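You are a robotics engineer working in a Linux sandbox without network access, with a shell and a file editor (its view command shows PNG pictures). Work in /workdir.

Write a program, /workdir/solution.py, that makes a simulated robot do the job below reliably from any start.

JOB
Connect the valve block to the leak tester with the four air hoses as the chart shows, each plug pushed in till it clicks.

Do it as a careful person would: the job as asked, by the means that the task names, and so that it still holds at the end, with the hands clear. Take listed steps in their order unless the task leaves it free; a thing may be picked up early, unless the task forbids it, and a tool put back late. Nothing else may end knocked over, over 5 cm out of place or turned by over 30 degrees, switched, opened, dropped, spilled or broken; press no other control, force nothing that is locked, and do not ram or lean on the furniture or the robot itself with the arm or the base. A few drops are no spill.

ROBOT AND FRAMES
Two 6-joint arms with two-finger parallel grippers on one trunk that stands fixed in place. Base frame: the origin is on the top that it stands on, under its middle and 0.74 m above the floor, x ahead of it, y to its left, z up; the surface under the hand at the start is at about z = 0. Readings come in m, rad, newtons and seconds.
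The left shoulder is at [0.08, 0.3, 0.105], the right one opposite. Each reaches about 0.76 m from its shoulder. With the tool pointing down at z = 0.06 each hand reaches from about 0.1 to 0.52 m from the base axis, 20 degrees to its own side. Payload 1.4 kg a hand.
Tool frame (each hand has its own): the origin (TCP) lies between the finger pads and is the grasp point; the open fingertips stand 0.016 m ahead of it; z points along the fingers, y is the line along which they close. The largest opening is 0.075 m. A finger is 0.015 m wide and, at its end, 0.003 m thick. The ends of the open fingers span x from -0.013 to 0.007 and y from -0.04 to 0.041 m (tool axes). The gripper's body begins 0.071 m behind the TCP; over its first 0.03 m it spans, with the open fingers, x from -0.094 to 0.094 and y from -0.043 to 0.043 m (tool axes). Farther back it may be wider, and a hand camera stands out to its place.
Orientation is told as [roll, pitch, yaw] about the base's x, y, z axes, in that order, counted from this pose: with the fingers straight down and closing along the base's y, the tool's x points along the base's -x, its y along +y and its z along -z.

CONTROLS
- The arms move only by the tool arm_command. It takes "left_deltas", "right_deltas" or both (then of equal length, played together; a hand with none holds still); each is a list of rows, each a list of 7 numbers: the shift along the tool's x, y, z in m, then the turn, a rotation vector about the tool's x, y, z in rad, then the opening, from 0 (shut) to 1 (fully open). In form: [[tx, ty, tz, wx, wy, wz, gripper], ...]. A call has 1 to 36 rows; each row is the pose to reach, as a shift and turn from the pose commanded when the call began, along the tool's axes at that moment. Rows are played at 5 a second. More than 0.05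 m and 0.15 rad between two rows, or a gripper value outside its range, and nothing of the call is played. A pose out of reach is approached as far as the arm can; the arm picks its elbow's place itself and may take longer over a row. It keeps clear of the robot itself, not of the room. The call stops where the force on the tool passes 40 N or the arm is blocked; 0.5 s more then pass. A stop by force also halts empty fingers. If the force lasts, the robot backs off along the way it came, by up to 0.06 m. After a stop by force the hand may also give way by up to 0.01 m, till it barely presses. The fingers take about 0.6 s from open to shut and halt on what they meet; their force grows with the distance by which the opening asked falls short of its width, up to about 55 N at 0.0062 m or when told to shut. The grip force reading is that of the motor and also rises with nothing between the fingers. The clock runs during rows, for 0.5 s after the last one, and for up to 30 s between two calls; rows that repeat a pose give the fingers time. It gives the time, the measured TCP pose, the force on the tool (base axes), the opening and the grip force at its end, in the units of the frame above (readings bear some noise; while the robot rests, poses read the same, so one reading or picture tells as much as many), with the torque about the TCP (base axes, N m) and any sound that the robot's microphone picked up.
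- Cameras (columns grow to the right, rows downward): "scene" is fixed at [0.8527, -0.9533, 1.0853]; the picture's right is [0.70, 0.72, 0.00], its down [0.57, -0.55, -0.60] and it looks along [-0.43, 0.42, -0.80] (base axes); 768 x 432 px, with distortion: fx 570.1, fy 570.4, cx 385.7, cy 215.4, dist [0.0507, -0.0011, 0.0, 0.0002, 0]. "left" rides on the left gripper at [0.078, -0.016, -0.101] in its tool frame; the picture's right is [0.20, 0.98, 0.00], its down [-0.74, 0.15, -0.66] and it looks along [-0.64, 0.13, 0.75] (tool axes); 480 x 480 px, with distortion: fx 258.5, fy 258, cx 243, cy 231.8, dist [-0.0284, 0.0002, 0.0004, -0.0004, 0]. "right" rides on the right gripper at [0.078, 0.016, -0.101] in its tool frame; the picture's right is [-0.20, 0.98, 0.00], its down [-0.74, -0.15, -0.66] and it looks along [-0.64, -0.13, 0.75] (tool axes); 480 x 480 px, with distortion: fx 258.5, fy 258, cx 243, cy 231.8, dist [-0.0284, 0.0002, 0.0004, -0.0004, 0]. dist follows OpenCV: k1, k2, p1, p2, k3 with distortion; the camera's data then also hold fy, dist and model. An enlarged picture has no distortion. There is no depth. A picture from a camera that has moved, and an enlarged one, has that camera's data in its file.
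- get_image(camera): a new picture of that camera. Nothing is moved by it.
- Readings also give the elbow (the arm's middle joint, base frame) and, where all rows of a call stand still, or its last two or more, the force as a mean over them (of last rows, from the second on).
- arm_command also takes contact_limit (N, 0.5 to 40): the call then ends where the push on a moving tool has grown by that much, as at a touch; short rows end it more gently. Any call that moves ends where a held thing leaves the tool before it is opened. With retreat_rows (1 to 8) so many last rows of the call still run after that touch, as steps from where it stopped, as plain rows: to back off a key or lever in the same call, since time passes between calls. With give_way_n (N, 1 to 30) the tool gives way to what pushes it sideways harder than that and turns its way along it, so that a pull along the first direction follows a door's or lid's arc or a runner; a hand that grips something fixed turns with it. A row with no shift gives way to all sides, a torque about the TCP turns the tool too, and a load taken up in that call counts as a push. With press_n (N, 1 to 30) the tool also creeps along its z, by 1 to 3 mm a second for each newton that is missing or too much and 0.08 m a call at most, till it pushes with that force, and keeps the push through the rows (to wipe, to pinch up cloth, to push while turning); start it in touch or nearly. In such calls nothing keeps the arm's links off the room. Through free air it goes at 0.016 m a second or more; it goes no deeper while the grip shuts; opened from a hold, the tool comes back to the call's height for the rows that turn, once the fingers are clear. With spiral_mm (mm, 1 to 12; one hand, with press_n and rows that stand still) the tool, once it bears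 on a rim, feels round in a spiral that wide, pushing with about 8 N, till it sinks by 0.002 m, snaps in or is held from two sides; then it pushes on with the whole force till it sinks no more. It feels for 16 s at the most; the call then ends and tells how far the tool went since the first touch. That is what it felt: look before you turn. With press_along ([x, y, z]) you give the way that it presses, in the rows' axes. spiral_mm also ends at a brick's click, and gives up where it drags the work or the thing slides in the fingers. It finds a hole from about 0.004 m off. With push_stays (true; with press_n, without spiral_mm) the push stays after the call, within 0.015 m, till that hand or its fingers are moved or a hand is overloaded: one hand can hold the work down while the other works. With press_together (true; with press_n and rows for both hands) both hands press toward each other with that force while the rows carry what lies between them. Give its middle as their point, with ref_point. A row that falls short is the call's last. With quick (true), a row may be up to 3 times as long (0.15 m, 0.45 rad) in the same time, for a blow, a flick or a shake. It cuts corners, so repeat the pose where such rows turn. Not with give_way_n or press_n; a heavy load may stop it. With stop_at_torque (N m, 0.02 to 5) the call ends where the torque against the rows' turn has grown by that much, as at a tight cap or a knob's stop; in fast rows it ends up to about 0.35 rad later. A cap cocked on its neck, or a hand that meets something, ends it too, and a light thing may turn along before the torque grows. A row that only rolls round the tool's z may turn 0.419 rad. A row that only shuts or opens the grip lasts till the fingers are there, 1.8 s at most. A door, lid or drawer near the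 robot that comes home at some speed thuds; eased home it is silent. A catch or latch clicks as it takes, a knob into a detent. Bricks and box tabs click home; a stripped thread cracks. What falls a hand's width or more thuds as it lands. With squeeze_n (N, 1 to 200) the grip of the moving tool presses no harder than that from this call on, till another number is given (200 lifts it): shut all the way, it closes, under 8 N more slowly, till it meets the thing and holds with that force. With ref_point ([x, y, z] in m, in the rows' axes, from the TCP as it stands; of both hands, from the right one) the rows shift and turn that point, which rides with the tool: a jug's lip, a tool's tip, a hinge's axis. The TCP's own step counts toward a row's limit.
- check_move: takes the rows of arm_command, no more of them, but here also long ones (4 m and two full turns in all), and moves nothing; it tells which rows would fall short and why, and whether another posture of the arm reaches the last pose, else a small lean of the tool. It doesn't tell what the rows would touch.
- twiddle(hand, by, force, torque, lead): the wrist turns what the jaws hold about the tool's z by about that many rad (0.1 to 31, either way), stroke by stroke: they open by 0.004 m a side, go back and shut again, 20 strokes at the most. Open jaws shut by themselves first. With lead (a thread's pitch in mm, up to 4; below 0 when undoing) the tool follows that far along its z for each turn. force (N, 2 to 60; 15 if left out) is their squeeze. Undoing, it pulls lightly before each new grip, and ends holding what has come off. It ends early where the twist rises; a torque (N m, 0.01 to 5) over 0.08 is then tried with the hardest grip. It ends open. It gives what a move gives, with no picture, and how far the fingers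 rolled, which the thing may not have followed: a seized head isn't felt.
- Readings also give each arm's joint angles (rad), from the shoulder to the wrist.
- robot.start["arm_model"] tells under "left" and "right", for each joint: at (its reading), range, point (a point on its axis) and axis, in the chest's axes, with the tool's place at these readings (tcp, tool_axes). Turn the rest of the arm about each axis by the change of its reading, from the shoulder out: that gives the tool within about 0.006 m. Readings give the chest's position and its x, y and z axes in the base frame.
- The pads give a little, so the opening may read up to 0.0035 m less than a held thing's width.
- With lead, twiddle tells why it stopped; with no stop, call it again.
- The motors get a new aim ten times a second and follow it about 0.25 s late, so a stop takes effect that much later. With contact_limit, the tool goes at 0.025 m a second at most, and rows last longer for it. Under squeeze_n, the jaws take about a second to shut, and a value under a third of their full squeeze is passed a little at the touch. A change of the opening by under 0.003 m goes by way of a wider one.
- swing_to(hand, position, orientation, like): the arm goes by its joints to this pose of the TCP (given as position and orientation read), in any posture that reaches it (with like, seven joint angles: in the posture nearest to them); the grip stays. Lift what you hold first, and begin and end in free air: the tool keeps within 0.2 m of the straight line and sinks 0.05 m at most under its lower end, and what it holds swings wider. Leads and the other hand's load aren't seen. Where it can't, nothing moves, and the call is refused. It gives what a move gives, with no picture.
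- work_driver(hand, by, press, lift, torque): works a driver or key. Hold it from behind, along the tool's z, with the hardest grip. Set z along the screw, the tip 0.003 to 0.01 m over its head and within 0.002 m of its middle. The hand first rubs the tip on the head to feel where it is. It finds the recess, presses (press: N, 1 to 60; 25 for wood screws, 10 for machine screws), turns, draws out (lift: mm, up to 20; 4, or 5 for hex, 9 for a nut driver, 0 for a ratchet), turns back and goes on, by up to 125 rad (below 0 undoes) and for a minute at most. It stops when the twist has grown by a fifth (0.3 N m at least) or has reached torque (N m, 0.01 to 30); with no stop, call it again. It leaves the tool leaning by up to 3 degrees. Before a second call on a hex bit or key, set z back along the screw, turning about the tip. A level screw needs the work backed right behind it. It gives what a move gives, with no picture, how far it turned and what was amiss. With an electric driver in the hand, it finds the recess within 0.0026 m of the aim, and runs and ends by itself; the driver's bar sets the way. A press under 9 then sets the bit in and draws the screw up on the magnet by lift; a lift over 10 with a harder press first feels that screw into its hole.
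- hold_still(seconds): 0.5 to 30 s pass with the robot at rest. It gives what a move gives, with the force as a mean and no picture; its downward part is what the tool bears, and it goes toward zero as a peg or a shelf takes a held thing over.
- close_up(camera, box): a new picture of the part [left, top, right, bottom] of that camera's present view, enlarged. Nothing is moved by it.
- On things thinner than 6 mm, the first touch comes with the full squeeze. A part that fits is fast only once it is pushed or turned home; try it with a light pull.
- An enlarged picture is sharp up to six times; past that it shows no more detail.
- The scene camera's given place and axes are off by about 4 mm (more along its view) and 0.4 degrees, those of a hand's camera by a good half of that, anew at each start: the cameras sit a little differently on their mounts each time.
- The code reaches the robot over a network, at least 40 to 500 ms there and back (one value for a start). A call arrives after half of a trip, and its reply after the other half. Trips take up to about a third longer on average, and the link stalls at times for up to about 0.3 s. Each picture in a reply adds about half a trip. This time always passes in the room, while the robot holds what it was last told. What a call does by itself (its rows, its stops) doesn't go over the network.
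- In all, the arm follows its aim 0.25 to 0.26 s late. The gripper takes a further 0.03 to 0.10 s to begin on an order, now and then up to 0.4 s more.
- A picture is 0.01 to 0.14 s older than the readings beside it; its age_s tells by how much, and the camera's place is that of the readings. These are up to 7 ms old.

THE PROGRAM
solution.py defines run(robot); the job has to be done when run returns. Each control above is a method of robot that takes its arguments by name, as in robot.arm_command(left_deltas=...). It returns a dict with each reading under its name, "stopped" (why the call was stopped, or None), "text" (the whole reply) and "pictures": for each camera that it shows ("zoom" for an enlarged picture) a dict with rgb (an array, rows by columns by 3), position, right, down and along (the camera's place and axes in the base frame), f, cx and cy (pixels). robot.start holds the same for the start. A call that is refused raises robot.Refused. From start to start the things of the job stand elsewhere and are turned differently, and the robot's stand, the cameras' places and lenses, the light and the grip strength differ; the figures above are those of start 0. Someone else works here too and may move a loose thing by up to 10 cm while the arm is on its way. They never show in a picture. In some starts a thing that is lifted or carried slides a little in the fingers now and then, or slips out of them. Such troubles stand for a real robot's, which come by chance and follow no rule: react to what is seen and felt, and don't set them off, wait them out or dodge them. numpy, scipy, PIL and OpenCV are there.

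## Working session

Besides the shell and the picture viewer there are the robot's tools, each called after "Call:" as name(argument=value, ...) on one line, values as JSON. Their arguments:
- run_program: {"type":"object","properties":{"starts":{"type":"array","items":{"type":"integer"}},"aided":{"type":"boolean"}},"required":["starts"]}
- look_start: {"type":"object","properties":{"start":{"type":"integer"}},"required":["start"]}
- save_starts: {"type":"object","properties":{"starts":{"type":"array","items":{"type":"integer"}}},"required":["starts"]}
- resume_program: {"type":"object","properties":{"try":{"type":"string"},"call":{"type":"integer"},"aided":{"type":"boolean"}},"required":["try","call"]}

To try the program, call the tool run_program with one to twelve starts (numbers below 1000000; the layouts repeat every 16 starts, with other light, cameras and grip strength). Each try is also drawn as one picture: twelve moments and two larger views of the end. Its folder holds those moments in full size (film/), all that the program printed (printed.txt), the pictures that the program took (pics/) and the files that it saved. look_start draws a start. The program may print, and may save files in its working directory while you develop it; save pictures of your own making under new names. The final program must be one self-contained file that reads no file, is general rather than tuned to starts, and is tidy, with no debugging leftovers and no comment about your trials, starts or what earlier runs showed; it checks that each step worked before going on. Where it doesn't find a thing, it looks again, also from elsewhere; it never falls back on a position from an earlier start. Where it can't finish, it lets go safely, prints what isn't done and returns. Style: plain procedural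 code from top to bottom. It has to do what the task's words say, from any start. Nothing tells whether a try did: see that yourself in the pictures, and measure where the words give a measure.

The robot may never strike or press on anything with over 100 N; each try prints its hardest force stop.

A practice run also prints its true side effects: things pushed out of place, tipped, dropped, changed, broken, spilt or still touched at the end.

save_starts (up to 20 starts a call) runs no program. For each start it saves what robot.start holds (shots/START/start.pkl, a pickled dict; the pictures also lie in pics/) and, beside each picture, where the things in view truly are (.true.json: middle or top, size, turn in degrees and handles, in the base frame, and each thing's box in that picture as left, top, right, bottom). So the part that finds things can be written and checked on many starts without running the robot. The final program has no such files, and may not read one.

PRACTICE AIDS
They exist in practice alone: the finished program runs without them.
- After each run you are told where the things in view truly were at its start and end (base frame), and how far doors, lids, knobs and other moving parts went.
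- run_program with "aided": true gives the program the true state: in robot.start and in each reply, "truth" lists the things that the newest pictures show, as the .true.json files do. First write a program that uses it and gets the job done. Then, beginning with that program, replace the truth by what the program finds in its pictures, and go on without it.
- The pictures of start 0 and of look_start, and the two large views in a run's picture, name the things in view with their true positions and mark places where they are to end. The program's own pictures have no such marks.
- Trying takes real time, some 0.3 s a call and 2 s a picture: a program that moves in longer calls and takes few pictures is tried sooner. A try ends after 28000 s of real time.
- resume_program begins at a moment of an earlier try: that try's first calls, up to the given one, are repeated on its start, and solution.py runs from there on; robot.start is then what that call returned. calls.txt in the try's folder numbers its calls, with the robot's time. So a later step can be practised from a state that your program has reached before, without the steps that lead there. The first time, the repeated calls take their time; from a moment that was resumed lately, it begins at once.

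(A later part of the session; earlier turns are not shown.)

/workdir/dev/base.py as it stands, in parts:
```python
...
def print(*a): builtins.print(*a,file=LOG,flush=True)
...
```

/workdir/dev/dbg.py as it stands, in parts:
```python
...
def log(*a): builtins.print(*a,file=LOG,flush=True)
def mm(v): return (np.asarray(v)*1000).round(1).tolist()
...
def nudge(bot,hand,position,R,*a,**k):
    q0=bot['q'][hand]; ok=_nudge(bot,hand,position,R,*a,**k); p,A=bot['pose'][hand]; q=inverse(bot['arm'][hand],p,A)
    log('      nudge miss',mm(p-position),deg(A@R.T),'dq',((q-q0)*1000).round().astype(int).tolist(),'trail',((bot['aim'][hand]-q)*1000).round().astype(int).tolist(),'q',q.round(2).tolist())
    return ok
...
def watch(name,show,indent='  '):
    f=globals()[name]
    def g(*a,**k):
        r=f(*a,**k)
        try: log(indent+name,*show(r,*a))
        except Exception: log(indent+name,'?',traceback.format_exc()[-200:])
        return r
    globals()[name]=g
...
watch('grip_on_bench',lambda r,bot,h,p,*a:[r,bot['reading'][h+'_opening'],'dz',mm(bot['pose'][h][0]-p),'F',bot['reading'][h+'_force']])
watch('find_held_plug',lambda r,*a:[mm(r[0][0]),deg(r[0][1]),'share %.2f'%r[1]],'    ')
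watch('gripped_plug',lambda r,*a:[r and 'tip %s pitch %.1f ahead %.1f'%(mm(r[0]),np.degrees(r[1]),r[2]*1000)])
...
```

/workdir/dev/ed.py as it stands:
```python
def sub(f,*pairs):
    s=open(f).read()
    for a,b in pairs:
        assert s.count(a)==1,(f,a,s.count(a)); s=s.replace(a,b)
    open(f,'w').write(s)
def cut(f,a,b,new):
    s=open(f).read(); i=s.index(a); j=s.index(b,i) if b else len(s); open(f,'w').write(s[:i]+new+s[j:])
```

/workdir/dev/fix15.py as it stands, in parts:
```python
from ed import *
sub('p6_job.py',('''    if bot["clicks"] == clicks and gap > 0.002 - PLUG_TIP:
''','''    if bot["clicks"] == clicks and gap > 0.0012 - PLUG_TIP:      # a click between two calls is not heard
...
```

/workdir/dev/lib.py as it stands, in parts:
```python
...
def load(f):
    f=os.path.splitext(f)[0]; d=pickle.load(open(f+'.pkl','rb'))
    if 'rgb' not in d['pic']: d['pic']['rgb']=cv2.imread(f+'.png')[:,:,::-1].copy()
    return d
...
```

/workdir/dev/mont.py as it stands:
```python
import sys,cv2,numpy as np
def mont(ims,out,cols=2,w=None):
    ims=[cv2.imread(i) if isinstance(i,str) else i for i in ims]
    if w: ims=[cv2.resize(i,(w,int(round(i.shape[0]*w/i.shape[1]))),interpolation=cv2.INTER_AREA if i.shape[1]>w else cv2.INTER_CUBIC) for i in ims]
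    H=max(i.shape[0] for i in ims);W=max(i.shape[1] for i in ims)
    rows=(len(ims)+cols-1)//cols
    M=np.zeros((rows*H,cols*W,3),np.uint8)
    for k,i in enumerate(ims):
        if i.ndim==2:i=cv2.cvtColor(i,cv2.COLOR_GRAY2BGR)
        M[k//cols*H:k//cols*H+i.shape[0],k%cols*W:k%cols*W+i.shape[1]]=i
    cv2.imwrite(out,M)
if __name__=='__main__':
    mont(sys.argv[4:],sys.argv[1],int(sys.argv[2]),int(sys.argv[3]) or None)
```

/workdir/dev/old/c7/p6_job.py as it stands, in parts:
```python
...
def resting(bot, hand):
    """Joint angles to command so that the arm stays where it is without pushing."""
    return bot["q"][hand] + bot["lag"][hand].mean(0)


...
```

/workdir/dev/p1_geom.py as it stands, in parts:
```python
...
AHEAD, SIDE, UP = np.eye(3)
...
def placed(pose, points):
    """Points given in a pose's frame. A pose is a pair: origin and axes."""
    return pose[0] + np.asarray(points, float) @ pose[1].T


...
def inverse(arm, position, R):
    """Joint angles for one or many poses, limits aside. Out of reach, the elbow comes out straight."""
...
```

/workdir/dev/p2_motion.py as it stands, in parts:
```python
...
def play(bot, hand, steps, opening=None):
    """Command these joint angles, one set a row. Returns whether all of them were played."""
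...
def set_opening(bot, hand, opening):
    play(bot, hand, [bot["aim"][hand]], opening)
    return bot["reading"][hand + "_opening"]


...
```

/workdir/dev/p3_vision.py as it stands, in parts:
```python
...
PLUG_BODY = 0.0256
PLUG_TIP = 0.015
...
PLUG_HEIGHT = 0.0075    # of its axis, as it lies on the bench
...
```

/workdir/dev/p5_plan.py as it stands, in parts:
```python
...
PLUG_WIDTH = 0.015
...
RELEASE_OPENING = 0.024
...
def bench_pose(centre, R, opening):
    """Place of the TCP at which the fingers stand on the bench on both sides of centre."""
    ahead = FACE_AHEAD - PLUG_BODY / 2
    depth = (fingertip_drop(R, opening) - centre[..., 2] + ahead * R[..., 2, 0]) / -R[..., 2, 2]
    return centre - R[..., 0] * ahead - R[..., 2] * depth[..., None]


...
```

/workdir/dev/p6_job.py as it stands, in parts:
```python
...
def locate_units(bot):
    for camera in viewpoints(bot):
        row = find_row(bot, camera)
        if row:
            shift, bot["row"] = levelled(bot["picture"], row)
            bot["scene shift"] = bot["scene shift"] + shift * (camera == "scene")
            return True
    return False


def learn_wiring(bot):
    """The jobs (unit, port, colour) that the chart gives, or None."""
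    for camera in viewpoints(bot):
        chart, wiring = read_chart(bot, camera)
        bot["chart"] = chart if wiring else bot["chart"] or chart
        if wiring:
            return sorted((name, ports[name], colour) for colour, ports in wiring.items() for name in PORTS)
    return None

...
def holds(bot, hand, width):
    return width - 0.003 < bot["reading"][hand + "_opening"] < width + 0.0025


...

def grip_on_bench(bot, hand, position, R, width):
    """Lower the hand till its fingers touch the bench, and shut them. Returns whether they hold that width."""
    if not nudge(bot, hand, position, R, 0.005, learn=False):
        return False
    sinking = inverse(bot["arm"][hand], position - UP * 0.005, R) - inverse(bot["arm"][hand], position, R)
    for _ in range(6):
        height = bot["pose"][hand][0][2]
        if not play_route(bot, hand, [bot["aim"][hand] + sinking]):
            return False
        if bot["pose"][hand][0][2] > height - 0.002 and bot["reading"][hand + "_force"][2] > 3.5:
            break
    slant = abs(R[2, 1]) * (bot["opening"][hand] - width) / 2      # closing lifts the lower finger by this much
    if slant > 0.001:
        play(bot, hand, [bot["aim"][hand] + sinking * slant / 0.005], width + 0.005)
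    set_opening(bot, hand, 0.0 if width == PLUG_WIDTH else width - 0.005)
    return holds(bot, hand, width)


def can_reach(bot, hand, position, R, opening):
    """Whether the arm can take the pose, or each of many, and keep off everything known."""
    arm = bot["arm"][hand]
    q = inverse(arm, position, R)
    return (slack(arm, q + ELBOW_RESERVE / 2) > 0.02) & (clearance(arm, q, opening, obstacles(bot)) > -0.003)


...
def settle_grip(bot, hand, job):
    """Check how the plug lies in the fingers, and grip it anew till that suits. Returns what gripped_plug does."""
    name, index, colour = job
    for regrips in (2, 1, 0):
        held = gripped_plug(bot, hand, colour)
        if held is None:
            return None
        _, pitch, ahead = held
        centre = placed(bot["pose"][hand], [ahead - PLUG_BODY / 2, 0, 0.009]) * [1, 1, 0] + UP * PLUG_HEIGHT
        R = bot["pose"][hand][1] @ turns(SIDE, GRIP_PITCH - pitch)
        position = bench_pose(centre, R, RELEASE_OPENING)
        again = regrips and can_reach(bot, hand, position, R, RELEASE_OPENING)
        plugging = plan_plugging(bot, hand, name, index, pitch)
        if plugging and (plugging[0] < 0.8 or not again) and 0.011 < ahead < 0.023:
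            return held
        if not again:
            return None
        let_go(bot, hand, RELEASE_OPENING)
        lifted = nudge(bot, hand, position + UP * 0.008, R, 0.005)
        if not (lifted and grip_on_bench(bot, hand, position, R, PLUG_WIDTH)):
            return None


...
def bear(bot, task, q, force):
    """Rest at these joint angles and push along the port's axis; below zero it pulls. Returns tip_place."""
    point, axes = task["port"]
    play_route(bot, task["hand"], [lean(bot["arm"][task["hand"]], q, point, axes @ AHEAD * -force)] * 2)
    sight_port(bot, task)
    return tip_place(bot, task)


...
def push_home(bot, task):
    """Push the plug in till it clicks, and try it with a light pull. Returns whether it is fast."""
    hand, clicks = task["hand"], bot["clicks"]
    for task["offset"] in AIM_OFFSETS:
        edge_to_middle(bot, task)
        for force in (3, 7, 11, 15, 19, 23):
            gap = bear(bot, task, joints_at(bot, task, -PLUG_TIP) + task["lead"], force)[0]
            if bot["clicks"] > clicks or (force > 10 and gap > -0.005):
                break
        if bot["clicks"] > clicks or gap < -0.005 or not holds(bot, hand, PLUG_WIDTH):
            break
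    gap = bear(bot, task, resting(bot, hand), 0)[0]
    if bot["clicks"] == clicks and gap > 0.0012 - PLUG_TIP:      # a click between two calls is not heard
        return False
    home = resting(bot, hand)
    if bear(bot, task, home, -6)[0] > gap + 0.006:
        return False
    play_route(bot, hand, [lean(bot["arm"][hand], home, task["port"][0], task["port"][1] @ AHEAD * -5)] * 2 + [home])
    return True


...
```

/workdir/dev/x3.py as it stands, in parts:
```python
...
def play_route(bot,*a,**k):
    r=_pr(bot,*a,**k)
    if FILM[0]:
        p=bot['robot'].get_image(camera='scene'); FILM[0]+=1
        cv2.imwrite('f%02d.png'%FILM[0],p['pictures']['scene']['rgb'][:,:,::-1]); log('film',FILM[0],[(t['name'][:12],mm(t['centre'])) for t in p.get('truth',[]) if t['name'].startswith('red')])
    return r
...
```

View /workdir/runs/037_start165/film.png

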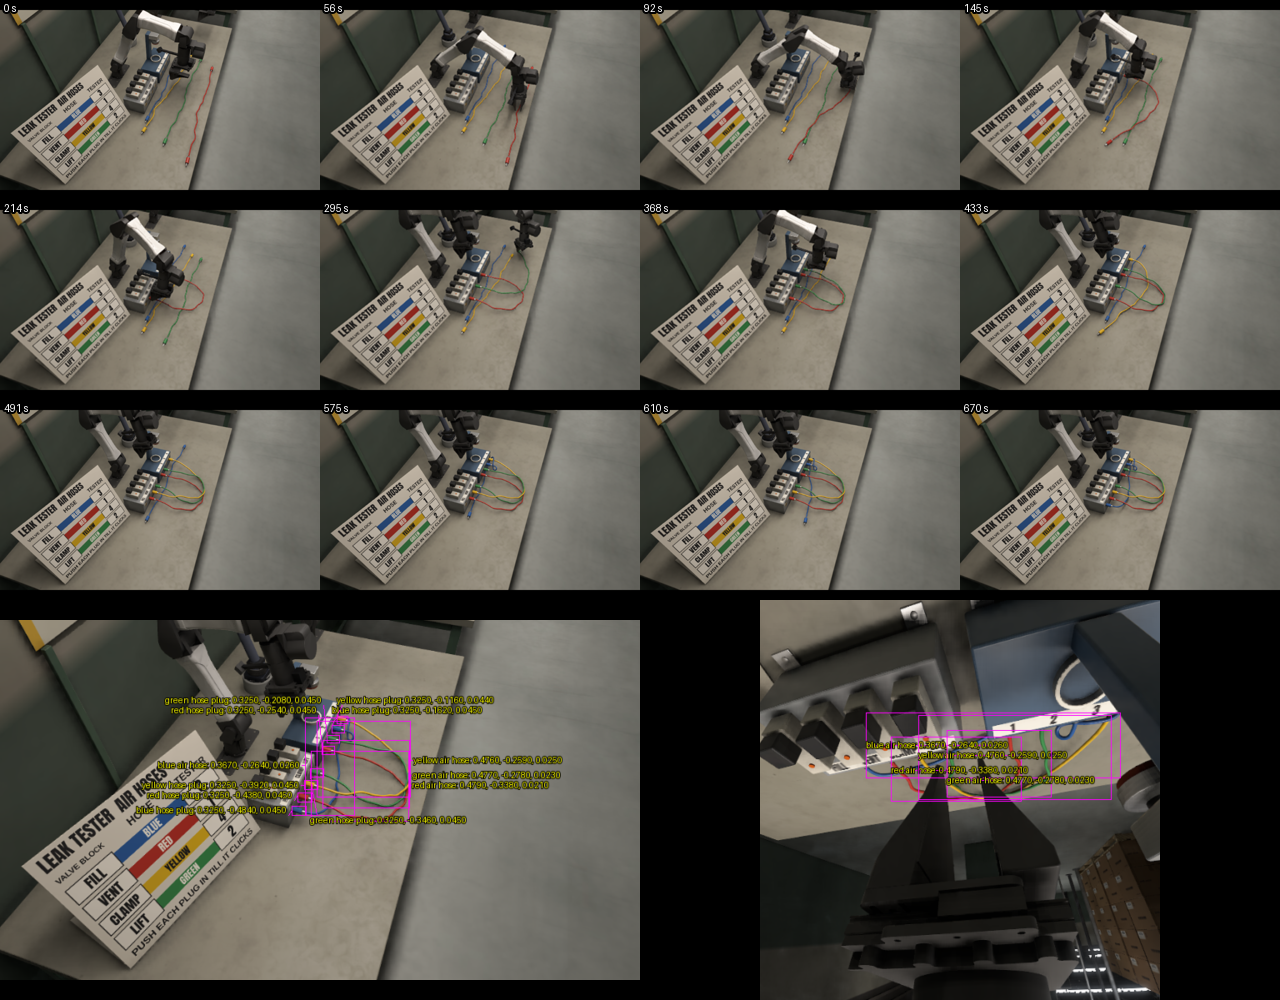

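```bash
cd /workdir/dev; ./step.sh 037_start164 9 2 | cut -c1-170; ./step.sh 037_start164 13 0 | cut -c1-150;  ./step.sh 037_start161 9 1 | cut -c1-170 | grep -n -B12 -A14 "stopped in" | head -44
```

```text
plan_step (((valve,2,yellow),move plug),right,cost 0.58 op 0.031,yellow [337.1,-763.9] 270 deg 0.91 b0.00,R(h,p,r)=[90.0,-25.0,5.0],-> [367.8,-647.6,21.0] R(h,p,r)=[60.0,
    #361 t=427.7 (5s) arm_c r n=14 [337.3,-758.0,72.2] F [-3.0,5.5,-1.5] op 0.0309
    travel True
  150_r sight yellow [317.0,-758.5] 270 deg 0.90 b0.00 (true,y,[345.0,-750.0,8.0],90)
    #363 t=429.9 (1s) arm_c r n=4 [314.7,-756.5,36.2] F [3.3,-4.9,-0.5] op 0.0309
      nudge miss [-1.4,0.4,-4.3] [0.8,0.3,-0.2] dq [-38,-73,283,-195,-8,-14] trail [-9,-48,34,-29,-5,-14] q [-1.02,0.87,0.99,0.87,1.71,0.57]
  151_r sight yellow [319.3,-762.7] 270 deg 0.80 b0.00 (true,y,[344.0,-750.0,8.0],90)
    #365 t=431.8 (1s) arm_c r n=2 [318.4,-764.5,45.9] F [-3.0,4.6,0.3] op 0.0309
      nudge miss [0.1,-3.4,5.5] [-0.4,-0.3,-0.0] dq [-3,18,-63,21,-6,-4] trail [-8,16,7,5,-4,-11] q [-1.03,0.89,0.93,0.89,1.71,0.57]
  152_r sight yellow [317.1,-758.6] 268 deg 0.86 b0.00 (true,y,[344.0,-750.0,8.0],90)
    #367 t=433.6 (1s) arm_c r n=2 [316.5,-758.9,42.3] F [3.5,-5.2,0.7] op 0.0309
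      nudge miss [0.4,-1.9,1.8] [-0.2,0.2,-0.0] dq [4,-15,38,-12,15,36] trail [7,-56,50,-39,16,15] q [-1.02,0.87,0.98,0.88,1.73,0.6]
    #368 t=435.5 (2s) arm_c r n=6 [316.1,-757.2,29.1] F [0.2,-0.7,10.7] op 0.031
      nudge miss [-0.1,-0.2,10.6] [-0.5,-0.1,-0.3] dq [0,-12,75,-69,0,6] trail [6,31,45,-58,-8,10] q [-1.02,0.85,1.05,0.81,1.73,0.61]
    #369 t=436.3 (1s) arm_c r n=1 [315.9,-757.1,28.9] F [-0.8,-0.3,11.4] op 0.031
    #370 t=437.5 (2s) arm_c r n=1 [317.9,-760.7,27.0] F [-0.9,0.3,6.0] op 0.0046
  grip_on_bench False 0.0046 dz [1.8,-3.7,8.5] F [-0.9,0.3,6.0]
 take False
    #371 t=438.9 (1s) arm_c r n=1 [323.0,-763.3,30.3] F [-1.0,2.1,-1.8] op 0.0241
 put_back None
    #372 t=440.3 (2s) arm_c r n=4 [323.6,-765.1,83.5] F [-1.0,1.1,-1.7] op 0.0241
      nudge miss [0.6,-1.8,3.2] [-0.8,-0.2,-0.1] dq [1,-11,-187,185,6,1] trail [-5,-41,-4,16,9,-4] q [-1.02,0.84,0.88,0.94,1.73,0.62]
    #373 t=444.2 (3s) arm_c r n=14 [213.5,-314.8,190.3] F [0.9,-0.6,1.7] op 0.0241
    travel True
do_step False t=444 real=882 call=373
plan_step (((valve,2,yellow),plug in),right,cost 0.10 op 0.033,yellow [327.8,-709.9] 239 deg 0.97 b0.00,R(h,p,r)=[235.0,3.0,-5.0],-> roll -12)
  181_r sight yellow [323.5,-686.6] 238 deg 0.93 b0.00 (true,y,[335.0,-694.0,8.0],90)
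  182_r sight yellow [324.8,-685.1] 238 deg 0.91 b0.00 (true,y,[335.0,-694.0,8.0],90)
  grip_on_bench True 0.0136 dz [-6.1,3.4,8.6] F [0.1,1.4,10.6]
 take True
  183_rz gripped_plug tip [38.3,-2.1,9.6] pitch 2.2 ahead 23.1
  grip_on_bench True 0.014 dz [-0.4,4.1,9.3] F [2.2,2.9,11.9]
  184_rz gripped_plug tip [40.0,-3.1,10.1] pitch 1.8 ahead 25.0
  grip_on_bench True 0.0138 dz [1.7,5.5,9.1] F [2.7,4.7,14.8]
  185_rz gripped_plug tip [40.1,-2.4,10.9] pitch 2.9 ahead 25.5
 put_back None
do_step False t=569 real=1103 call=456
35-    #330 t=395.0 (2s) arm_c r n=2 [329.0,-199.6,54.2] F [10.5,0.4,0.6] op 0.0141
36-  143 [-10.1,-0.2,-0.6] u[-0.1,1.9,-0.2] T330,-208,45 89
37-      ^bear 7 F [10.5,0.4,0.6] c 4
38-    #332 t=396.2 (2s) arm_c r n=2 [326.6,-198.9,54.1] F [14.0,0.3,0.1] op 0.0141
39-  144 [-11.3,-0.2,-0.6] u[0.0,2.2,-0.1] T329,-208,46 89
40-      ^bear 11 F [14.0,0.3,0.1] c 4
41-    #334 t=397.4 (2s) arm_c r n=2 [323.6,-198.8,54.2] F [22.9,-2.1,-2.8] op 0.0141
42-  145 [-13.5,-0.2,-0.6] u[0.1,2.4,-0.0] T327,-208,45 89
43-      ^bear 15 F [22.9,-2.1,-2.8] c 4
44-    #336 t=398.6 (1s) arm_c r n=2 [321.0,-198.8,53.3] F [25.8,-1.9,-3.2] op 0.0141
45-  146 [-13.5,-0.2,-0.6] u[0.1,2.9,0.1] T327,-208,45 89
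46-      ^bear 19 F [25.8,-1.9,-3.2] c 4
47:    #338 t=400.0 (1s) arm_c r n=2 [326.5,-200.2,53.6] F [1.0,0.5,-2.3] op 0.0141 [stopped in row 2 (right hand): the arm was blocked (hand on something outside); the comm
48:!!  [stopped in row 2 (right hand): the arm was blocked (hand on something outside); the commanded pose is now the measured one]
49-    #339 t=400.8 (1s) swing l n=0 [224.4,302.5,190.6] F [-0.5,0.0,-0.3] op 0.0236
50-    #340 t=401.6 (1s) swing r n=0 [328.8,-200.7,53.3] F [0.0,-1.5,-0.4] op 0.0141
51-  147 [-13.6,-0.2,-0.6] u[-0.2,1.2,-0.4] T327,-208,45 89
52-      ^bear 23 F [0.0,-1.5,-0.4] c 4
53-    #342 t=403.4 (2s) arm_c r n=2 [328.9,-200.6,53.4] F [0.6,0.6,-1.9] op 0.0141
54-  148 [-13.6,-0.2,-0.6] u[-0.2,1.1,-0.4] T327,-208,45 89
55-      ^bear 0 F [0.6,0.6,-1.9] c 4
56- push_home False
57-    #344 t=404.6 (2s) arm_c r n=2 [330.5,-202.2,52.8] F [-8.0,-0.5,-1.8] op 0.0141
58-  149 [-13.5,-0.2,-0.5] u[-0.3,0.9,-0.6] T327,-208,45 91
59-      ^bear -4 F [-8.0,-0.5,-1.8] c 4
60-    #346 t=405.8 (1s) arm_c r n=2 [331.8,-203.1,52.4] F [-12.4,0.2,-2.6] op 0.0141
61-  150 [-13.5,-0.2,-0.5] u[-0.5,0.6,-0.7] T327,-208,45 91
62-      ^bear -8 F [-12.4,0.2,-2.6] c 4
```

```bash
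cd /workdir/dev; ./step.sh 037_start161 9 0 | cut -c1-110 | sed -n '4,50p'; python3 - <<'E'
import re,glob,numpy as np
R=[]
for f in sorted(glob.glob('../runs/03[0567]_start*/log.txt')):
    dz=None;n=0
    for l in open(f):
        if l.startswith('plan_step (('): n=0
        if l.startswith('  grip_on_bench'):
            m=re.search(r'dz \[(\S+), (\S+), (\S+)\]',l); dz=float(m.group(3)); n+=1; 
            if 'False' in l: print('fail',f[8:-8],l.split()[2],dz,end='; ')
        m=re.search(r'gripped_plug tip .* ahead (\S+)',l)
        if m and dz is not None and n==1: R.append((dz,float(m.group(1)))); dz=None
R=np.array(R); print(len(R),np.percentile(R[:,0],[1,10,50,90,99]))
for a in range(-10,14,3):
    s=R[(R[:,0]>=a)&(R[:,0]<a+3)]
    if len(s): print(a,len(s),s[:,1].mean().round(1),s[:,1].std().round(1))
E
python3 - <<'E'
import cv2,numpy as np
ims=[cv2.imread('/workdir/runs/037_start161/%s_r.png'%n)[130:400,100:380] for n in('146','157')]+[cv2.imread('/workdir/runs/036_start172/%s_r.png'%n)[130:400,100:380] for n in('219',)]
cv2.imwrite('/workdir/view/a.png',cv2.resize(np.hstack(ims),None,fx=2,fy=2,interpolation=cv2.INTER_CUBIC))
E
```

```text
  135_r sight green [275.6,76.8] 146 deg 0.90 b0.00 (true,g,[280.0,68.0,9.0],93)
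  grip_on_bench True 0.0141 dz [-4.8,-2.9,-0.0] F [0.2,-2.0,7.8]
 take True
  136_rz gripped_plug tip [31.7,-1.9,5.5] pitch 2.0 ahead 14.1
  137_rz gripped_plug tip [30.2,-1.9,7.1] pitch -2.7 ahead 14.2
  138 [21.5,1.0,3.0] u[-0.1,1.1,-0.2] T362,-206,49 88
  139 [7.9,-0.5,0.2] u[-0.3,1.1,-0.3] T348,-208,46 90
  140 [4.6,-0.4,0.3] u[-0.3,0.9,-0.3] T345,-208,46 90
 line_up True
  141 [-4.4,-0.2,-0.5] u[-0.2,1.4,-0.3] T336,-208,45 90
  142 [-6.0,-0.2,-0.6] u[-0.2,1.7,-0.3] T334,-208,46 88
  143 [-10.1,-0.2,-0.6] u[-0.1,1.9,-0.2] T330,-208,45 89
  144 [-11.3,-0.2,-0.6] u[0.0,2.2,-0.1] T329,-208,46 89
  145 [-13.5,-0.2,-0.6] u[0.1,2.4,-0.0] T327,-208,45 89
  146 [-13.5,-0.2,-0.6] u[0.1,2.9,0.1] T327,-208,45 89
!!  [stopped in row 2 (right hand): the arm was blocked (hand on something outside); the commanded pose is now
  147 [-13.6,-0.2,-0.6] u[-0.2,1.2,-0.4] T327,-208,45 89
  148 [-13.6,-0.2,-0.6] u[-0.2,1.1,-0.4] T327,-208,45 89
 push_home False
  149 [-13.5,-0.2,-0.5] u[-0.3,0.9,-0.6] T327,-208,45 91
  150 [-13.5,-0.2,-0.5] u[-0.5,0.6,-0.7] T327,-208,45 91
  151? [72.2,9.8,7.7] u[-0.5,0.6,-0.7] T413,-201,61 72
  152_rz gripped_plug tip [30.0,-2.0,7.0] pitch -3.2 ahead 14.1
  153 [24.1,-1.6,-0.1] u[-0.2,1.2,-0.5] T364,-209,46 89
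  154 [8.4,0.3,0.4] u[-0.1,1.3,-0.3] T349,-207,46 90
  155 [3.8,-0.1,-0.2] u[-0.2,1.1,-0.3] T344,-208,45 90
 line_up True
  156 [-4.4,-0.3,-0.5] u[-0.1,1.5,-0.3] T336,-208,45 90
  157 [-5.9,-0.3,-0.5] u[-0.1,1.7,-0.2] T334,-208,46 88
  158 [-9.8,-0.3,-0.5] u[-0.0,2.0,-0.2] T330,-208,46 88
  159 [-10.9,-0.3,-0.5] u[0.1,2.2,-0.1] T329,-208,46 89
  160 [-15.2,-0.2,-0.5] u[0.1,2.4,-0.0] T325,-208,45 89
  161 [-15.2,-0.2,-0.5] u[-0.2,1.3,-0.4] T325,-208,45 89
  162 [-15.1,-0.2,-0.6] u[-0.4,0.9,-0.7] T325,-208,45 89
 push_home True
 plug_in True
do_step True t=433 real=893 call=376
fail 030_start88 0.0 9.8; fail 030_start90 0.0017 5.5; fail 030_start95 0.0 9.5; fail 035_start145 0.0 12.6; fail 035_start145 0.0 7.2; fail 036_start141 0.0 8.9; fail 036_start144 0.0116 5.3; fail 037_start161 0.0 8.0; fail 037_start164 0.0046 8.5; fail 037_start164 0.005 8.5; fail 037_start164 0.0143 10.0; 383 [-9.5   -6.5   -1.8    2.08   7.534]
-10 29 15.8 2.9
-7 83 15.7 2.9
-4 116 17.3 2.8
-1 113 18.2 2.4
2 29 20.2 2.9
5 8 21.8 2.3
8 4 24.3 1.9
```

View /workdir/view/a.png

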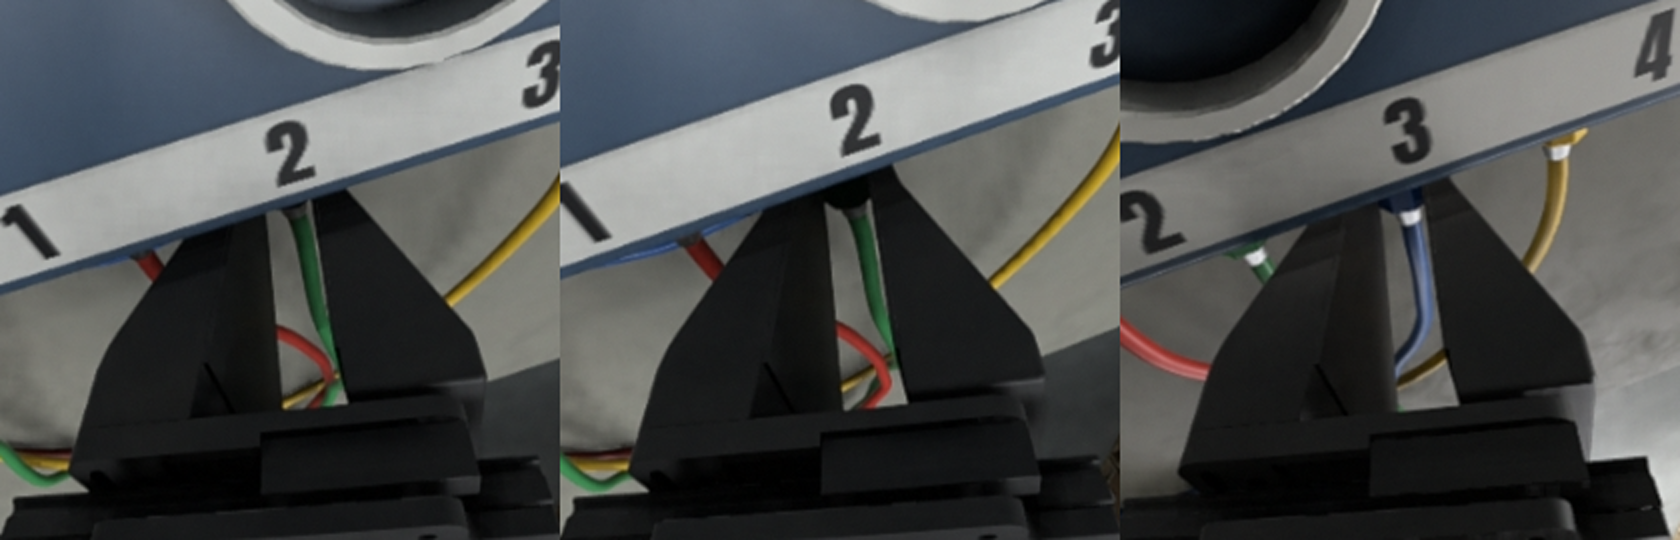

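```bash
cd /workdir/dev; cat > fix16.py <<'E'
from ed import *
cut('p6_job.py','def grip_on_bench(','def can_reach(','''def sunk(bot, hand, position, R, depth):
    """Joint angles to command so that the hand, which is about at that pose, is lowered by depth."""
    arm = bot["arm"][hand]
    return bot["aim"][hand] + inverse(arm, position - UP * depth, R) - inverse(arm, position, R)


def touch_bench(bot, hand, position, R):
    """Lower the hand to the pose, and on till its fingers touch the bench. Returns whether nothing stopped it."""
    if not nudge(bot, hand, position, R, 0.005, learn=False):
        return False
    for _ in range(6):
        height = bot["pose"][hand][0][2]
        if not play_route(bot, hand, [sunk(bot, hand, position, R, 0.005)]):
            return False
        if bot["pose"][hand][0][2] > height - 0.002 and bot["reading"][hand + "_force"][2] > 3.5:
            break
    return True


def touch_anew(bot, hand, position, R):
    """Lift the open fingers off the bench, and set them down at the pose."""
    return nudge(bot, hand, position + UP * 0.008, R, 0.005) and touch_bench(bot, hand, position, R)


def grip_on_bench(bot, hand, position, R, width):
    """Shut the fingers where they stand on the bench. Returns whether they hold that width."""
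    slant = abs(R[2, 1]) * (bot["opening"][hand] - width) / 2      # closing lifts the lower finger by this much
    if slant > 0.001:
        play(bot, hand, [sunk(bot, hand, position, R, slant)], width + 0.005)
    set_opening(bot, hand, 0.0 if width == PLUG_WIDTH else width - 0.005)
    return holds(bot, hand, width)


''')
sub('p6_job.py',('''            return False
    return grip_on_bench(bot, hand, position, R, thing["width"])
''','''            return False
    if not touch_bench(bot, hand, position, R):
        return False
    sag = bot["pose"][hand][0][2] - position[2]
    if sag > 0.005 and way != "haul":      # the camera hung lower than it read, so the thing lies nearer to it
        ray = bot["picture"]["position"] - thing["centre"]
        position = position + ray * sag / ray[2]
        if not (can_reach(bot, hand, position, R, grip["opening"]) and touch_anew(bot, hand, position, R)):
            return False
    return grip_on_bench(bot, hand, position, R, thing["width"])
'''),
('''        centre = placed(bot["pose"][hand], [ahead - PLUG_BODY / 2, 0, 0.009]) * [1, 1, 0] + UP * PLUG_HEIGHT
''','''        centre = placed(bot["pose"][hand], [ahead - PLUG_BODY / 2, 0, 0.009])
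        sag = UP * (centre[2] - PLUG_HEIGHT)
'''),
('''        position = bench_pose(centre, R, RELEASE_OPENING)
''','''        position = bench_pose(centre - sag, R, RELEASE_OPENING) + np.maximum(sag, 0)
'''),
('''        lifted = nudge(bot, hand, position + UP * 0.008, R, 0.005)
        if not (lifted and grip_on_bench(bot, hand, position, R, PLUG_WIDTH)):
''','''        if not (touch_anew(bot, hand, position, R) and grip_on_bench(bot, hand, position, R, PLUG_WIDTH)):
'''),
('''    """Push the plug in till it clicks, and try it with a light pull. Returns whether it is fast."""
''','''    """Push the plug in till it clicks, and try it with a light pull. Returns whether it is fast.

    A click between two calls is not heard. Without one, the plug must be all the way in and stand a firmer pull,
    which frees one that is only jammed.
    """
'''),
('''    if bot["clicks"] == clicks and gap > 0.0012 - PLUG_TIP:      # a click between two calls is not heard
        return False
    home = resting(bot, hand)
    if bear(bot, task, home, -6)[0] > gap + 0.006:
        return False
''','''    clicked, home = bot["clicks"] > clicks, resting(bot, hand)
    if not clicked and gap > 0.0012 - PLUG_TIP:
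        return False
    if any(bear(bot, task, home, -pull)[0] > gap + 0.006 for pull in ([6] if clicked else [6, 10, 14])):
        return False
'''))
sub('dbg.py',("watch('find_held_plug'","watch('touch_bench',lambda r,bot,h,p,*a:[r,'dz',mm(bot['pose'][h][0]-p)])\nwatch('find_held_plug'"))
E
python3 fix16.py; cat mkres.py; cat x1.py; ./st.sh 037_start164 | sed -n 9,10p
```

```text
# mkres.py run call : writes res.py, which rebuilds the program's knowledge for resume_program
import sys,re,pickle,numpy as np
run,N=sys.argv[1],int(sys.argv[2]); start=run.split('start')[1]
s=pickle.load(open('../shots/%s/start.pkl'%start,'rb'))
name=None
for l in open('../runs/%s/log.txt'%run):
    m=re.match(r'\s+#(\d+) pic (\S+) ',l)
    if m and int(m.group(1))>N and name is None: name=m.group(2)
    if l.startswith('locate_units'): shift=eval(re.findall(r'\[[^\]]*\]',l)[-1])
d=pickle.load(open('../runs/%s/%s.pkl'%(run,name),'rb'))
def lit(v):
    if isinstance(v,np.ndarray): return 'np.array(%r)'%v.tolist()
    if isinstance(v,dict): return '{'+','.join('%r:%s'%(k,lit(x)) for k,x in v.items())+'}'
    if isinstance(v,tuple): return '('+','.join(lit(x) for x in v)+',)'
    if isinstance(v,np.generic): return repr(v.item())
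    return repr(v)
st={k:v for k,v in s.items() if k not in('pictures','truth','text')}
pics={c:{k:v for k,v in p.items() if k!='rgb'} for c,p in s['pictures'].items()}
open('res.py','w').write('''
ST=%s
ST['pictures']=%s
for c,p in ST['pictures'].items(): p['rgb']=np.zeros((432,768,3) if c=='scene' else (480,480,3),np.uint8)
class Resumed:
    def __init__(s,r): s.r=r; s.start=ST
    def __getattr__(s,k): return getattr(s.r,k)
def resumed(robot):
    bot=make_bot(Resumed(robot)); bot.update(row=%s,chart=%s,done=%s); bot['scene shift']=np.array(%r)/1000
    for h,a in %s.items(): bot['arm'][h]['at']=a
    call(bot,'hold_still',seconds=0.5)
    reset_aims(bot)
    for h in HANDS: bot['opening'][h]=RELEASE_OPENING
    return bot
WIRING=[('tester',0,'red'),('tester',1,'green'),('tester',2,'blue'),('tester',3,'yellow'),('valve',0,'blue'),('valve',1,'red'),('valve',2,'yellow'),('valve',3,'green')]
'''%(lit(st),lit(pics),lit(d['row']),lit(d['chart']),lit(d['done']),shift,lit(d['at'])))
print(name,d['done'])
def run(robot):
  try:
    bot=resumed(robot); park_both(bot); wiring=WIRING
    jobs=[job for job in wiring if job[:2] not in bot["done"]]
    while jobs and len(bot["tries"])<NSTEPS:
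        step=next_step(bot,jobs)
        if step is None: break
        park_both(bot); do_step(bot,*step); check_ports(bot)
        jobs=[job for job in wiring if job[:2] not in bot["done"]]
    survey(bot,'scene'); log('final')
  except Exception: log(traceback.format_exc())
NSTEPS=3
 8 t3 b in l c0.39 (371,3,111) b00 [101 3 10]>-37 g P OK t=415 =355
 9 v3 y plug r c0.58 (337,-764,270) b00 [90 -25 5]>368,-648,60,-25,0 g!0.0046 FAIL t=444 =373
```

Call:
save_starts(starts=[164])

```text
shots/164: start.pkl, pics/000_scene.true.json, pics/000_right.true.json, pics/000_left.true.json
```

```bash
cd /workdir/dev; cat > fix17.py <<'E'
from ed import *
cut('p6_job.py','''    sag = bot["pose"][hand][0][2] - position[2]
''','''    return grip_on_bench(bot, hand, position, R, thing["width"])''','''    sag, ray = bot["pose"][hand][0][2] - position[2], bot["picture"]["position"] - thing["centre"]
    nearer = position + ray * sag / ray[2]      # where the thing lies if the camera hung that much lower than it read
    if sag > 0.005 and way != "haul" and can_reach(bot, hand, nearer, R, grip["opening"]):
        return touch_anew(bot, hand, nearer, R) and grip_on_bench(bot, hand, nearer, R, thing["width"])
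''')
E
python3 fix17.py; grep -n -A38 "^def take" p6_job.py | tail -16; python3 mkres.py 037_start164 355; cat > x4.py <<'E'
NSTEPS=6
_c2=call
def call(bot,control,**a):
    r=_c2(bot,control,**a); bot['clicks']=0; return r
E
./build.sh dbg.py res.py x1.py x4.py; sed -n 353,357p ../runs/037_start164/calls.txt | cut -c1-100
```

```text
259-        if not nudge(bot, hand, position + UP * 0.022, R, 0.015):
260-            return False
261-    if not touch_bench(bot, hand, position, R):
262-        return False
263-    sag, ray = bot["pose"][hand][0][2] - position[2], bot["picture"]["position"] - thing["centre"]
264-    nearer = position + ray * sag / ray[2]      # where the thing lies if the camera hung that much lower than it read
265-    if sag > 0.005 and way != "haul" and can_reach(bot, hand, nearer, R, grip["opening"]):
266-        return touch_anew(bot, hand, nearer, R) and grip_on_bench(bot, hand, nearer, R, thing["width"])
267-    return grip_on_bench(bot, hand, position, R, thing["width"])
268-
269-
270-def settle_grip(bot, hand, job):
271-    """Check how the plug lies in the fingers, and grip it anew till that suits. Returns what gripped_plug does."""
272-    name, index, colour = job
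273-    for regrips in (2, 1, 0):
274-        held = gripped_plug(bot, hand, colour)
145_s {('valve', 1): 'red', ('tester', 0): 'red', ('tester', 1): 'green', ('valve', 3): 'green', ('valve', 0): 'blue', ('tester', 2): 'blue'}
353 409.9 s arm_command
354 411.7 s arm_command
355 415.3 s arm_command
356 415.4 s get_image
357 415.6 s close_up
```

Call:
resume_program(try="runs/037_start164", call=355, aided=true)

```text
start 164: the program ran to its end; ended at 826 s after 361 calls; force stops 0; side effects: none; picture: runs/039_start164/film.png
truly, at the start (base frame, m): blue air hose middle [0.419, -0.246, 0.004]; blue hose plug middle [0.448, -0.554, 0.008], turned -171.0 degrees; blue hose plug middle [0.39, 0.063, 0.008], turned -169.0 degrees; red air hose middle [0.575, -0.341, 0.004]; red hose plug middle [0.58, -0.652, 0.008], turned -178.0 degrees; red hose plug middle [0.572, -0.032, 0.008], turned -177.0 degrees; yellow air hose middle [0.352, -0.441, 0.004]; yellow hose plug middle [0.345, -0.75, 0.008], turned -177.0 degrees; yellow hose plug middle [0.357, -0.13, 0.008], turned -178.0 degrees; green air hose middle [0.481, -0.391, 0.004]; green hose plug middle [0.457, -0.7, 0.008], turned 180.0 degrees; green hose plug middle [0.504, -0.082, 0.008], turned -179.0 degrees; hose chart middle [0.084, -0.735, 0.133], turned 93.0 degrees
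truly, at the end (base frame, m): blue air hose middle [0.456, -0.334, 0.006]; blue hose plug middle [0.401, -0.624, 0.008], turned 70.0 degrees; blue hose plug middle [0.349, -0.098, 0.011], turned -67.0 degrees; red air hose middle [0.461, -0.468, 0.015]; red hose plug middle [0.415, -0.758, 0.008], turned 154.0 degrees; red hose plug middle [0.331, -0.255, 0.044], turned 84.0 degrees; yellow air hose middle [0.387, -0.397, 0.004]; yellow hose plug middle [0.331, -0.694, 0.008], turned 155.0 degrees; yellow hose plug middle [0.374, -0.089, 0.008], turned -105.0 degrees; green air hose middle [0.488, -0.318, 0.007]; green hose plug middle [0.339, -0.419, 0.008], turned -51.0 degrees; green hose plug middle [0.347, -0.139, 0.009], turned -159.0 degrees
```

```bash
cd /workdir/dev; ls ../runs | tail -3; ./st.sh 039_start164 | cut -c1-140; grep -n "^check_ports\|^survey" ../runs/039_start164/log.txt | head -8 | cut -c1-200; python3 - <<'E'
from lib import *
f=sorted(glob.glob('../runs/039_start164/*_s.pkl'))[0]
d=pickle.load(open(f,'rb')); print(f,[(t['name'][0],mm(t['centre'])) for t in d['truth'] if t['name'].endswith('plug')])
E
```

```text
037_start170
037_start171
039_start164
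== 039_start164
 1 v3 y plug r c0.58 (337,-764,270) b00 [90 -25 5]>309,-679,40,-25,0 g OK t=456 =26
 2 v4 g in r c2.16 (326,-415,171) b00 [151 3 -20]>-12 g g noplug FAIL t=584 =138
 3 t1 r plug l c1.90 (560,-62,94) b00 [94 -35 20]>273,26,140,-35,0 g OK t=617 =160
 4 v2 r in r c3.21 (593,-499,296) b00 [276 3 -20]>-12 g g g!0.0001 FAIL t=671 =204
 5 v2 r haul r c1.11 (597,-410,-40) b02 [140 -35 5]>437,-633,45,-15,15 g OK t=706 =220
 6 t1 r in r c1.21 (409,-138,97) b00 [97 3 5]>5 g {heard: pop]} nolabel P! {heard: pop, stopped in row 2 (right hand} P! P OK t=822 =356
9:survey scene y(337,-763,270,0.91)
153:check_ports 0 []
157:survey scene r(554,-669,257,0.93) r(560,-62,94,0.79) y(323,-709,241,0.97) y(357,-112,88,0.84) g(326,-414,171,0.81) g(329,-160,167,0.78) b(393,-633,257,0.94) b(329,-114,154,0.78) y<gb b<g
209:check_ports 0 []
213:survey scene r(554,-669,257,0.93) r(560,-62,94,0.79) y(323,-709,241,0.97) y(357,-111,88,0.85) g(325,-422,158,0.81) g(329,-160,169,0.79) b(392,-636,255,0.95) b(329,-115,154,0.78) y<gb b<g
250:check_ports 0 []
254:survey scene r(592,-498,296,0.89) r(266,7,137,0.86) y(323,-709,241,0.97) y(357,-111,88,0.85) g(324,-423,158,0.82) g(329,-160,169,0.78) b(392,-636,253,0.95) b(327,-111,148,0.79) y<gb g<r b<rg
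327:check_ports 0 []
../runs/039_start164/001_s.pkl [('b', [408.0, -619.0, 9.0]), ('b', [339.0, -148.0, 10.0]), ('r', [563.0, -659.0, 8.0]), ('r', [578.0, -42.0, 8.0]), ('y', [345.0, -750.0, 8.0]), ('y', [365.0, -130.0, 8.0]), ('g', [340.0, -385.0, 8.0]), ('g', [339.0, -192.0, 9.0])]
```

```bash
cd /workdir/dev; ./step.sh 039_start164 1 0 | cut -c1-140 | sed -n 2,9p; ./step.sh 039_start164 6 1 | grep -v "^    #.*op 0.01[0-9]*$\|^    find" | cut -c1-150 | grep -v "bear [2379] \|bear 11" | sed -n '12,100p' | paste -sd' ' | sed 's/  */ /g; s/u\[[^]]*\]//g; s/ c 0/\n/g'
```

```text
  004_r sight yellow [318.2,-757.8] 270 deg 0.90 b0.00 (true,y,[345.0,-750.0,8.0],90)
  005_r sight yellow [319.4,-763.2] 270 deg 0.79 b0.00 (true,y,[345.0,-750.0,8.0],90)
  006_r sight yellow [318.3,-759.0] 270 deg 0.84 b0.00 (true,y,[345.0,-750.0,8.0],90)
  touch_bench True dz [-0.9,0.9,10.4]
  touch_bench True dz [1.4,-3.0,-0.3]
  grip_on_bench True 0.0139 dz [-2.4,-2.4,-1.7] F [0.4,-2.5,6.5]
 take True
 lay_down None
 #233 t=724.3 (3s) arm_c r n=2 [415.3,-144.7,27.9] F [4.5,-0.1,1.5] op 0.0308 #234 t=725.1 (2s) arm_c r n=1 [415.6,-144.6,27.1] F [2.5,-1.0,4.0] op 0.0308 touch_bench True dz [2.1,-0.8,1.8] grip_on_bench True 0.0145 dz [1.4,-0.5,1.2] F [2.0,-0.3,0.8] take True 103_rz gripped_plug tip [32.7,-2.2,18.3] pitch 5.9 ahead 21.5 104_rz gripped_plug tip [32.1,-2.2,20.2] pitch 8.4 ahead 21.6 105 [21.1,-3.7,-9.6]  T361,-257,38 89 106 [9.0,0.3,2.6]  T348,-254,49 90 107 [4.0,-0.8,3.6]  T343,-255,50 91 108 [4.3,-1.0,1.4]  T344,-255,48 91 109 [2.8,-0.4,-0.4]  T342,-254,46 91 line_up True 110 [-3.4,-0.1,-1.6]  T336,-254,44 91 111 [-3.5,-0.1,-1.6]  T336,-254,45 91 112 [-5.1,-0.0,-1.7]  T334,-254,45 89 113 [-9.1,-0.0,-1.8]  T330,-254,45 90 114 [-9.9,-0.0,-1.8]  T329,-254,45 90 115 [-10.4,-0.0,-1.8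]  T329,-254,45 90 ^bear 15 F [14.4,-2.0,1.0]
 #263 t=749.9 (2s) arm_c r n=2 [315.4,-268.5,65.3] F [15.2,-2.0,3.2] op 0.0145 [heard: snap] 116 [-14.4,-0.0,-1.8]  T325,-254,45 91 ^bear 19 F [15.2,-2.0,3.2]
 117 [-14.4,0.0,-1.9]  T325,-254,45 90 ^bear 23 F [16.7,-1.6,5.3]
 118 [-14.4,0.0,-2.0]  T325,-254,45 90 ^bear 0 F [0.3,0.0,1.8]
 119 [-14.4,0.0,-2.0]  T325,-254,45 90 ^bear -6 F [-6.3,-0.8,-0.9]
 120 [-14.3,0.0,-1.9]  T325,-254,45 90 ^bear -10 F [-10.8,-0.7,-0.7]
 #273 t=757.3 (3s) arm_c r n=2 [395.0,-267.7,62.9] F [-0.6,0.7,-0.1] op 0.0145 [heard: pop] !! [heard: pop] 121? [76.2,1.0,-11.4]  T415,-249,44 71 ^bear -14 F [-0.6,0.7,-0.1]
 push_home False 122_rz gripped_plug tip [32.3,-2.1,19.6] pitch 7.7 ahead 21.6 123 [23.3,1.6,-5.5]  T364,-252,41 91 124 [9.0,0.0,1.5]  T348,-254,48 90 125 [3.3,-0.3,0.1]  T343,-254,46 91 line_up True 126 [-2.7,0.0,-1.3]  T336,-254,45 91 127 [-3.1,0.0,-1.3]  T336,-254,45 91 128 [-3.1,0.0,-1.3]  T336,-254,45 91 129 [-3.2,0.0,-1.2]  T336,-254,45 91 130 [-3.2,0.0,-1.2]  T336,-254,45 91 131 [-3.2,0.0,-1.1]  T336,-254,45 91 132 [-3.2,0.0,-1.1]  T336,-254,45 91 133 [-3.1,0.0,-1.0]  T336,-254,45 90 134 [-3.2,0.0,-0.9]  T336,-254,46 89 135 [-8.4,0.0,-1.1]  T331,-254,45 90 136 [-9.5,0.0,-1.0]  T330,-254,45 89 137 [-9.8,-0.0,-1.0]  T330,-254,45 89 ^bear 15 F [13.0,1.0,-4.0]
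 138 [-10.2,0.0,-1.0]  T329,-254,45 89 ^bear 19 F [13.7,0.7,-2.9]
 #310 t=784.8 (2s) arm_c r n=2 [315.2,-268.6,65.6] F [13.0,-0.6,0.4] op 0.0145 [heard: snap] 139 [-14.5,0.0,-1.1]  T325,-254,45 89 ^bear 23 F [13.0,-0.6,0.4]
 140 [-14.5,0.0,-1.1]  T325,-254,45 89 ^bear 0 F [0.3,0.0,-1.3]
 141 [-14.4,0.0,-1.1]  T325,-254,45 89 ^bear -6 F [-6.9,-1.1,-2.7]
 142 [-14.4,0.1,-1.1]  T325,-254,45 89 ^bear -10 F [-9.5,-2.3,-0.7]
 #318 t=790.8 (3s) arm_c r n=2 [366.3,-268.1,63.0] F [0.1,-0.3,1.1] op 0.0145 [heard: pop,stopped in row 2 (right hand): the arm was blocked; the c !! [heard: pop,stopped in row 2 (right hand): the arm was blocked; the commanded pose is now the measured one] #319 t=791.6 (1s) swing l n=0 [237.2,289.8,194.3] F [-0.2,-0.6,0.7] op 0.0263 143 [26.5,1.9,-4.6]  T366,-252,45 81 ^bear -14 F [0.6,-0.4,-0.3]
 push_home False 144_rz gripped_plug tip [32.4,-2.0,19.5] pitch 7.8 ahead 21.6 145 [25.1,0.0,-4.6]  T365,-254,42 90 146 [7.7,-0.2,-0.1]  T347,-254,46 91 147 [6.0,-0.1,0.5]  T345,-254,46 91 line_up True 148 [-1.2,-0.6,0.2]  T338,-254,46 91 149 [-8.2,0.1,-1.3]  T331,-254,45 90 150 [-9.4,0.1,-1.3]  T330,-254,45 89 151 [-10.1,0.1,-1.3]  T329,-254,45 89 #339 t=806.2 (2s) arm_c r n=2 [315.1,-268.7,65.2] F [14.0,-1.0,0.6] op 0.0145 [heard: snap] 152 [-14.6,0.0,-1.3]  T325,-254,45 90 ^bear 15 F [14.0,-1.0,0.6]
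 153 [-14.6,0.0,-1.4]  T325,-254,45 90 ^bear 19 F [15.2,-0.2,3.1]
 154 [-14.6,0.1,-1.5]  T325,-254,45 90 ^bear 23 F [16.0,-1.2,5.0]
 155 [-14.6,0.1,-1.5]  T325,-254,45 90 ^bear 0 F [0.6,0.2,0.8]
```

```bash
cd /workdir/dev; cat > fix18.py <<'E'
from ed import *
sub('p6_job.py',('''    A click between two calls is not heard. Without one, the plug must be all the way in and stand a firmer pull,
    which frees one that is only jammed.
''','''    A click between two calls is not heard. Without one, the camera must show the plug all the way in.
'''),
('''    clicked, home = bot["clicks"] > clicks, resting(bot, hand)
    if not clicked and gap > 0.0012 - PLUG_TIP:
        return False
    if any(bear(bot, task, home, -pull)[0] > gap + 0.006 for pull in ([6] if clicked else [6, 10, 14])):
        return False
''','''    if bot["clicks"] == clicks and gap > 0.0008 - PLUG_TIP:
        return False
    home = resting(bot, hand)
    if bear(bot, task, home, -6)[0] > gap + 0.006:
        return False
'''))
E
python3 fix18.py; grep -l "heard.*pop" ../runs/*/log.txt; grep -h "^  bear -6" ../runs/03[0567]*/log.txt | python3 -c "
import sys,re,numpy as np
F=[float(re.findall(r'\[(\S+),',l)[1]) for l in sys.stdin]; print(len(F),np.percentile(F,[0,1,10,50,90,100]))"; grep -n -B3 -A22 "heard.*pop" ../runs/0[0-2]*/log.txt | grep "pop" | cut -c1-200 | head
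```

```text
../runs/014_start33/log.txt
../runs/019_start43/log.txt
../runs/039_start164/log.txt
382 [-9.1   -8.819 -7.4   -5.6   -3.8   -1.   ]
../runs/014_start33/log.txt:1659:    #707 t=1203.8 (10s) arm_c r n=8 [449.3, -353.4, 21.3] F [-3.0, 0.4, 0.2] op 0.0037 ['heard: pop']
../runs/014_start33/log.txt:1660:!!  ['heard: pop']
../runs/019_start43/log.txt:444:    #207 t=290.7 (7s) arm_c r n=2 [378.5, -447.3, 65.5] F [-0.7, 0.4, -0.8] op 0.0139 ['heard: pop']
../runs/019_start43/log.txt:445:!!  ['heard: pop']
../runs/019_start43/log.txt:608:    #271 t=411.8 (8s) arm_c r n=2 [362.1, -442.7, 59.9] F [-2.6, 1.2, -1.3] op 0.0139 ['heard: pop']
../runs/019_start43/log.txt:609:!!  ['heard: pop']
```

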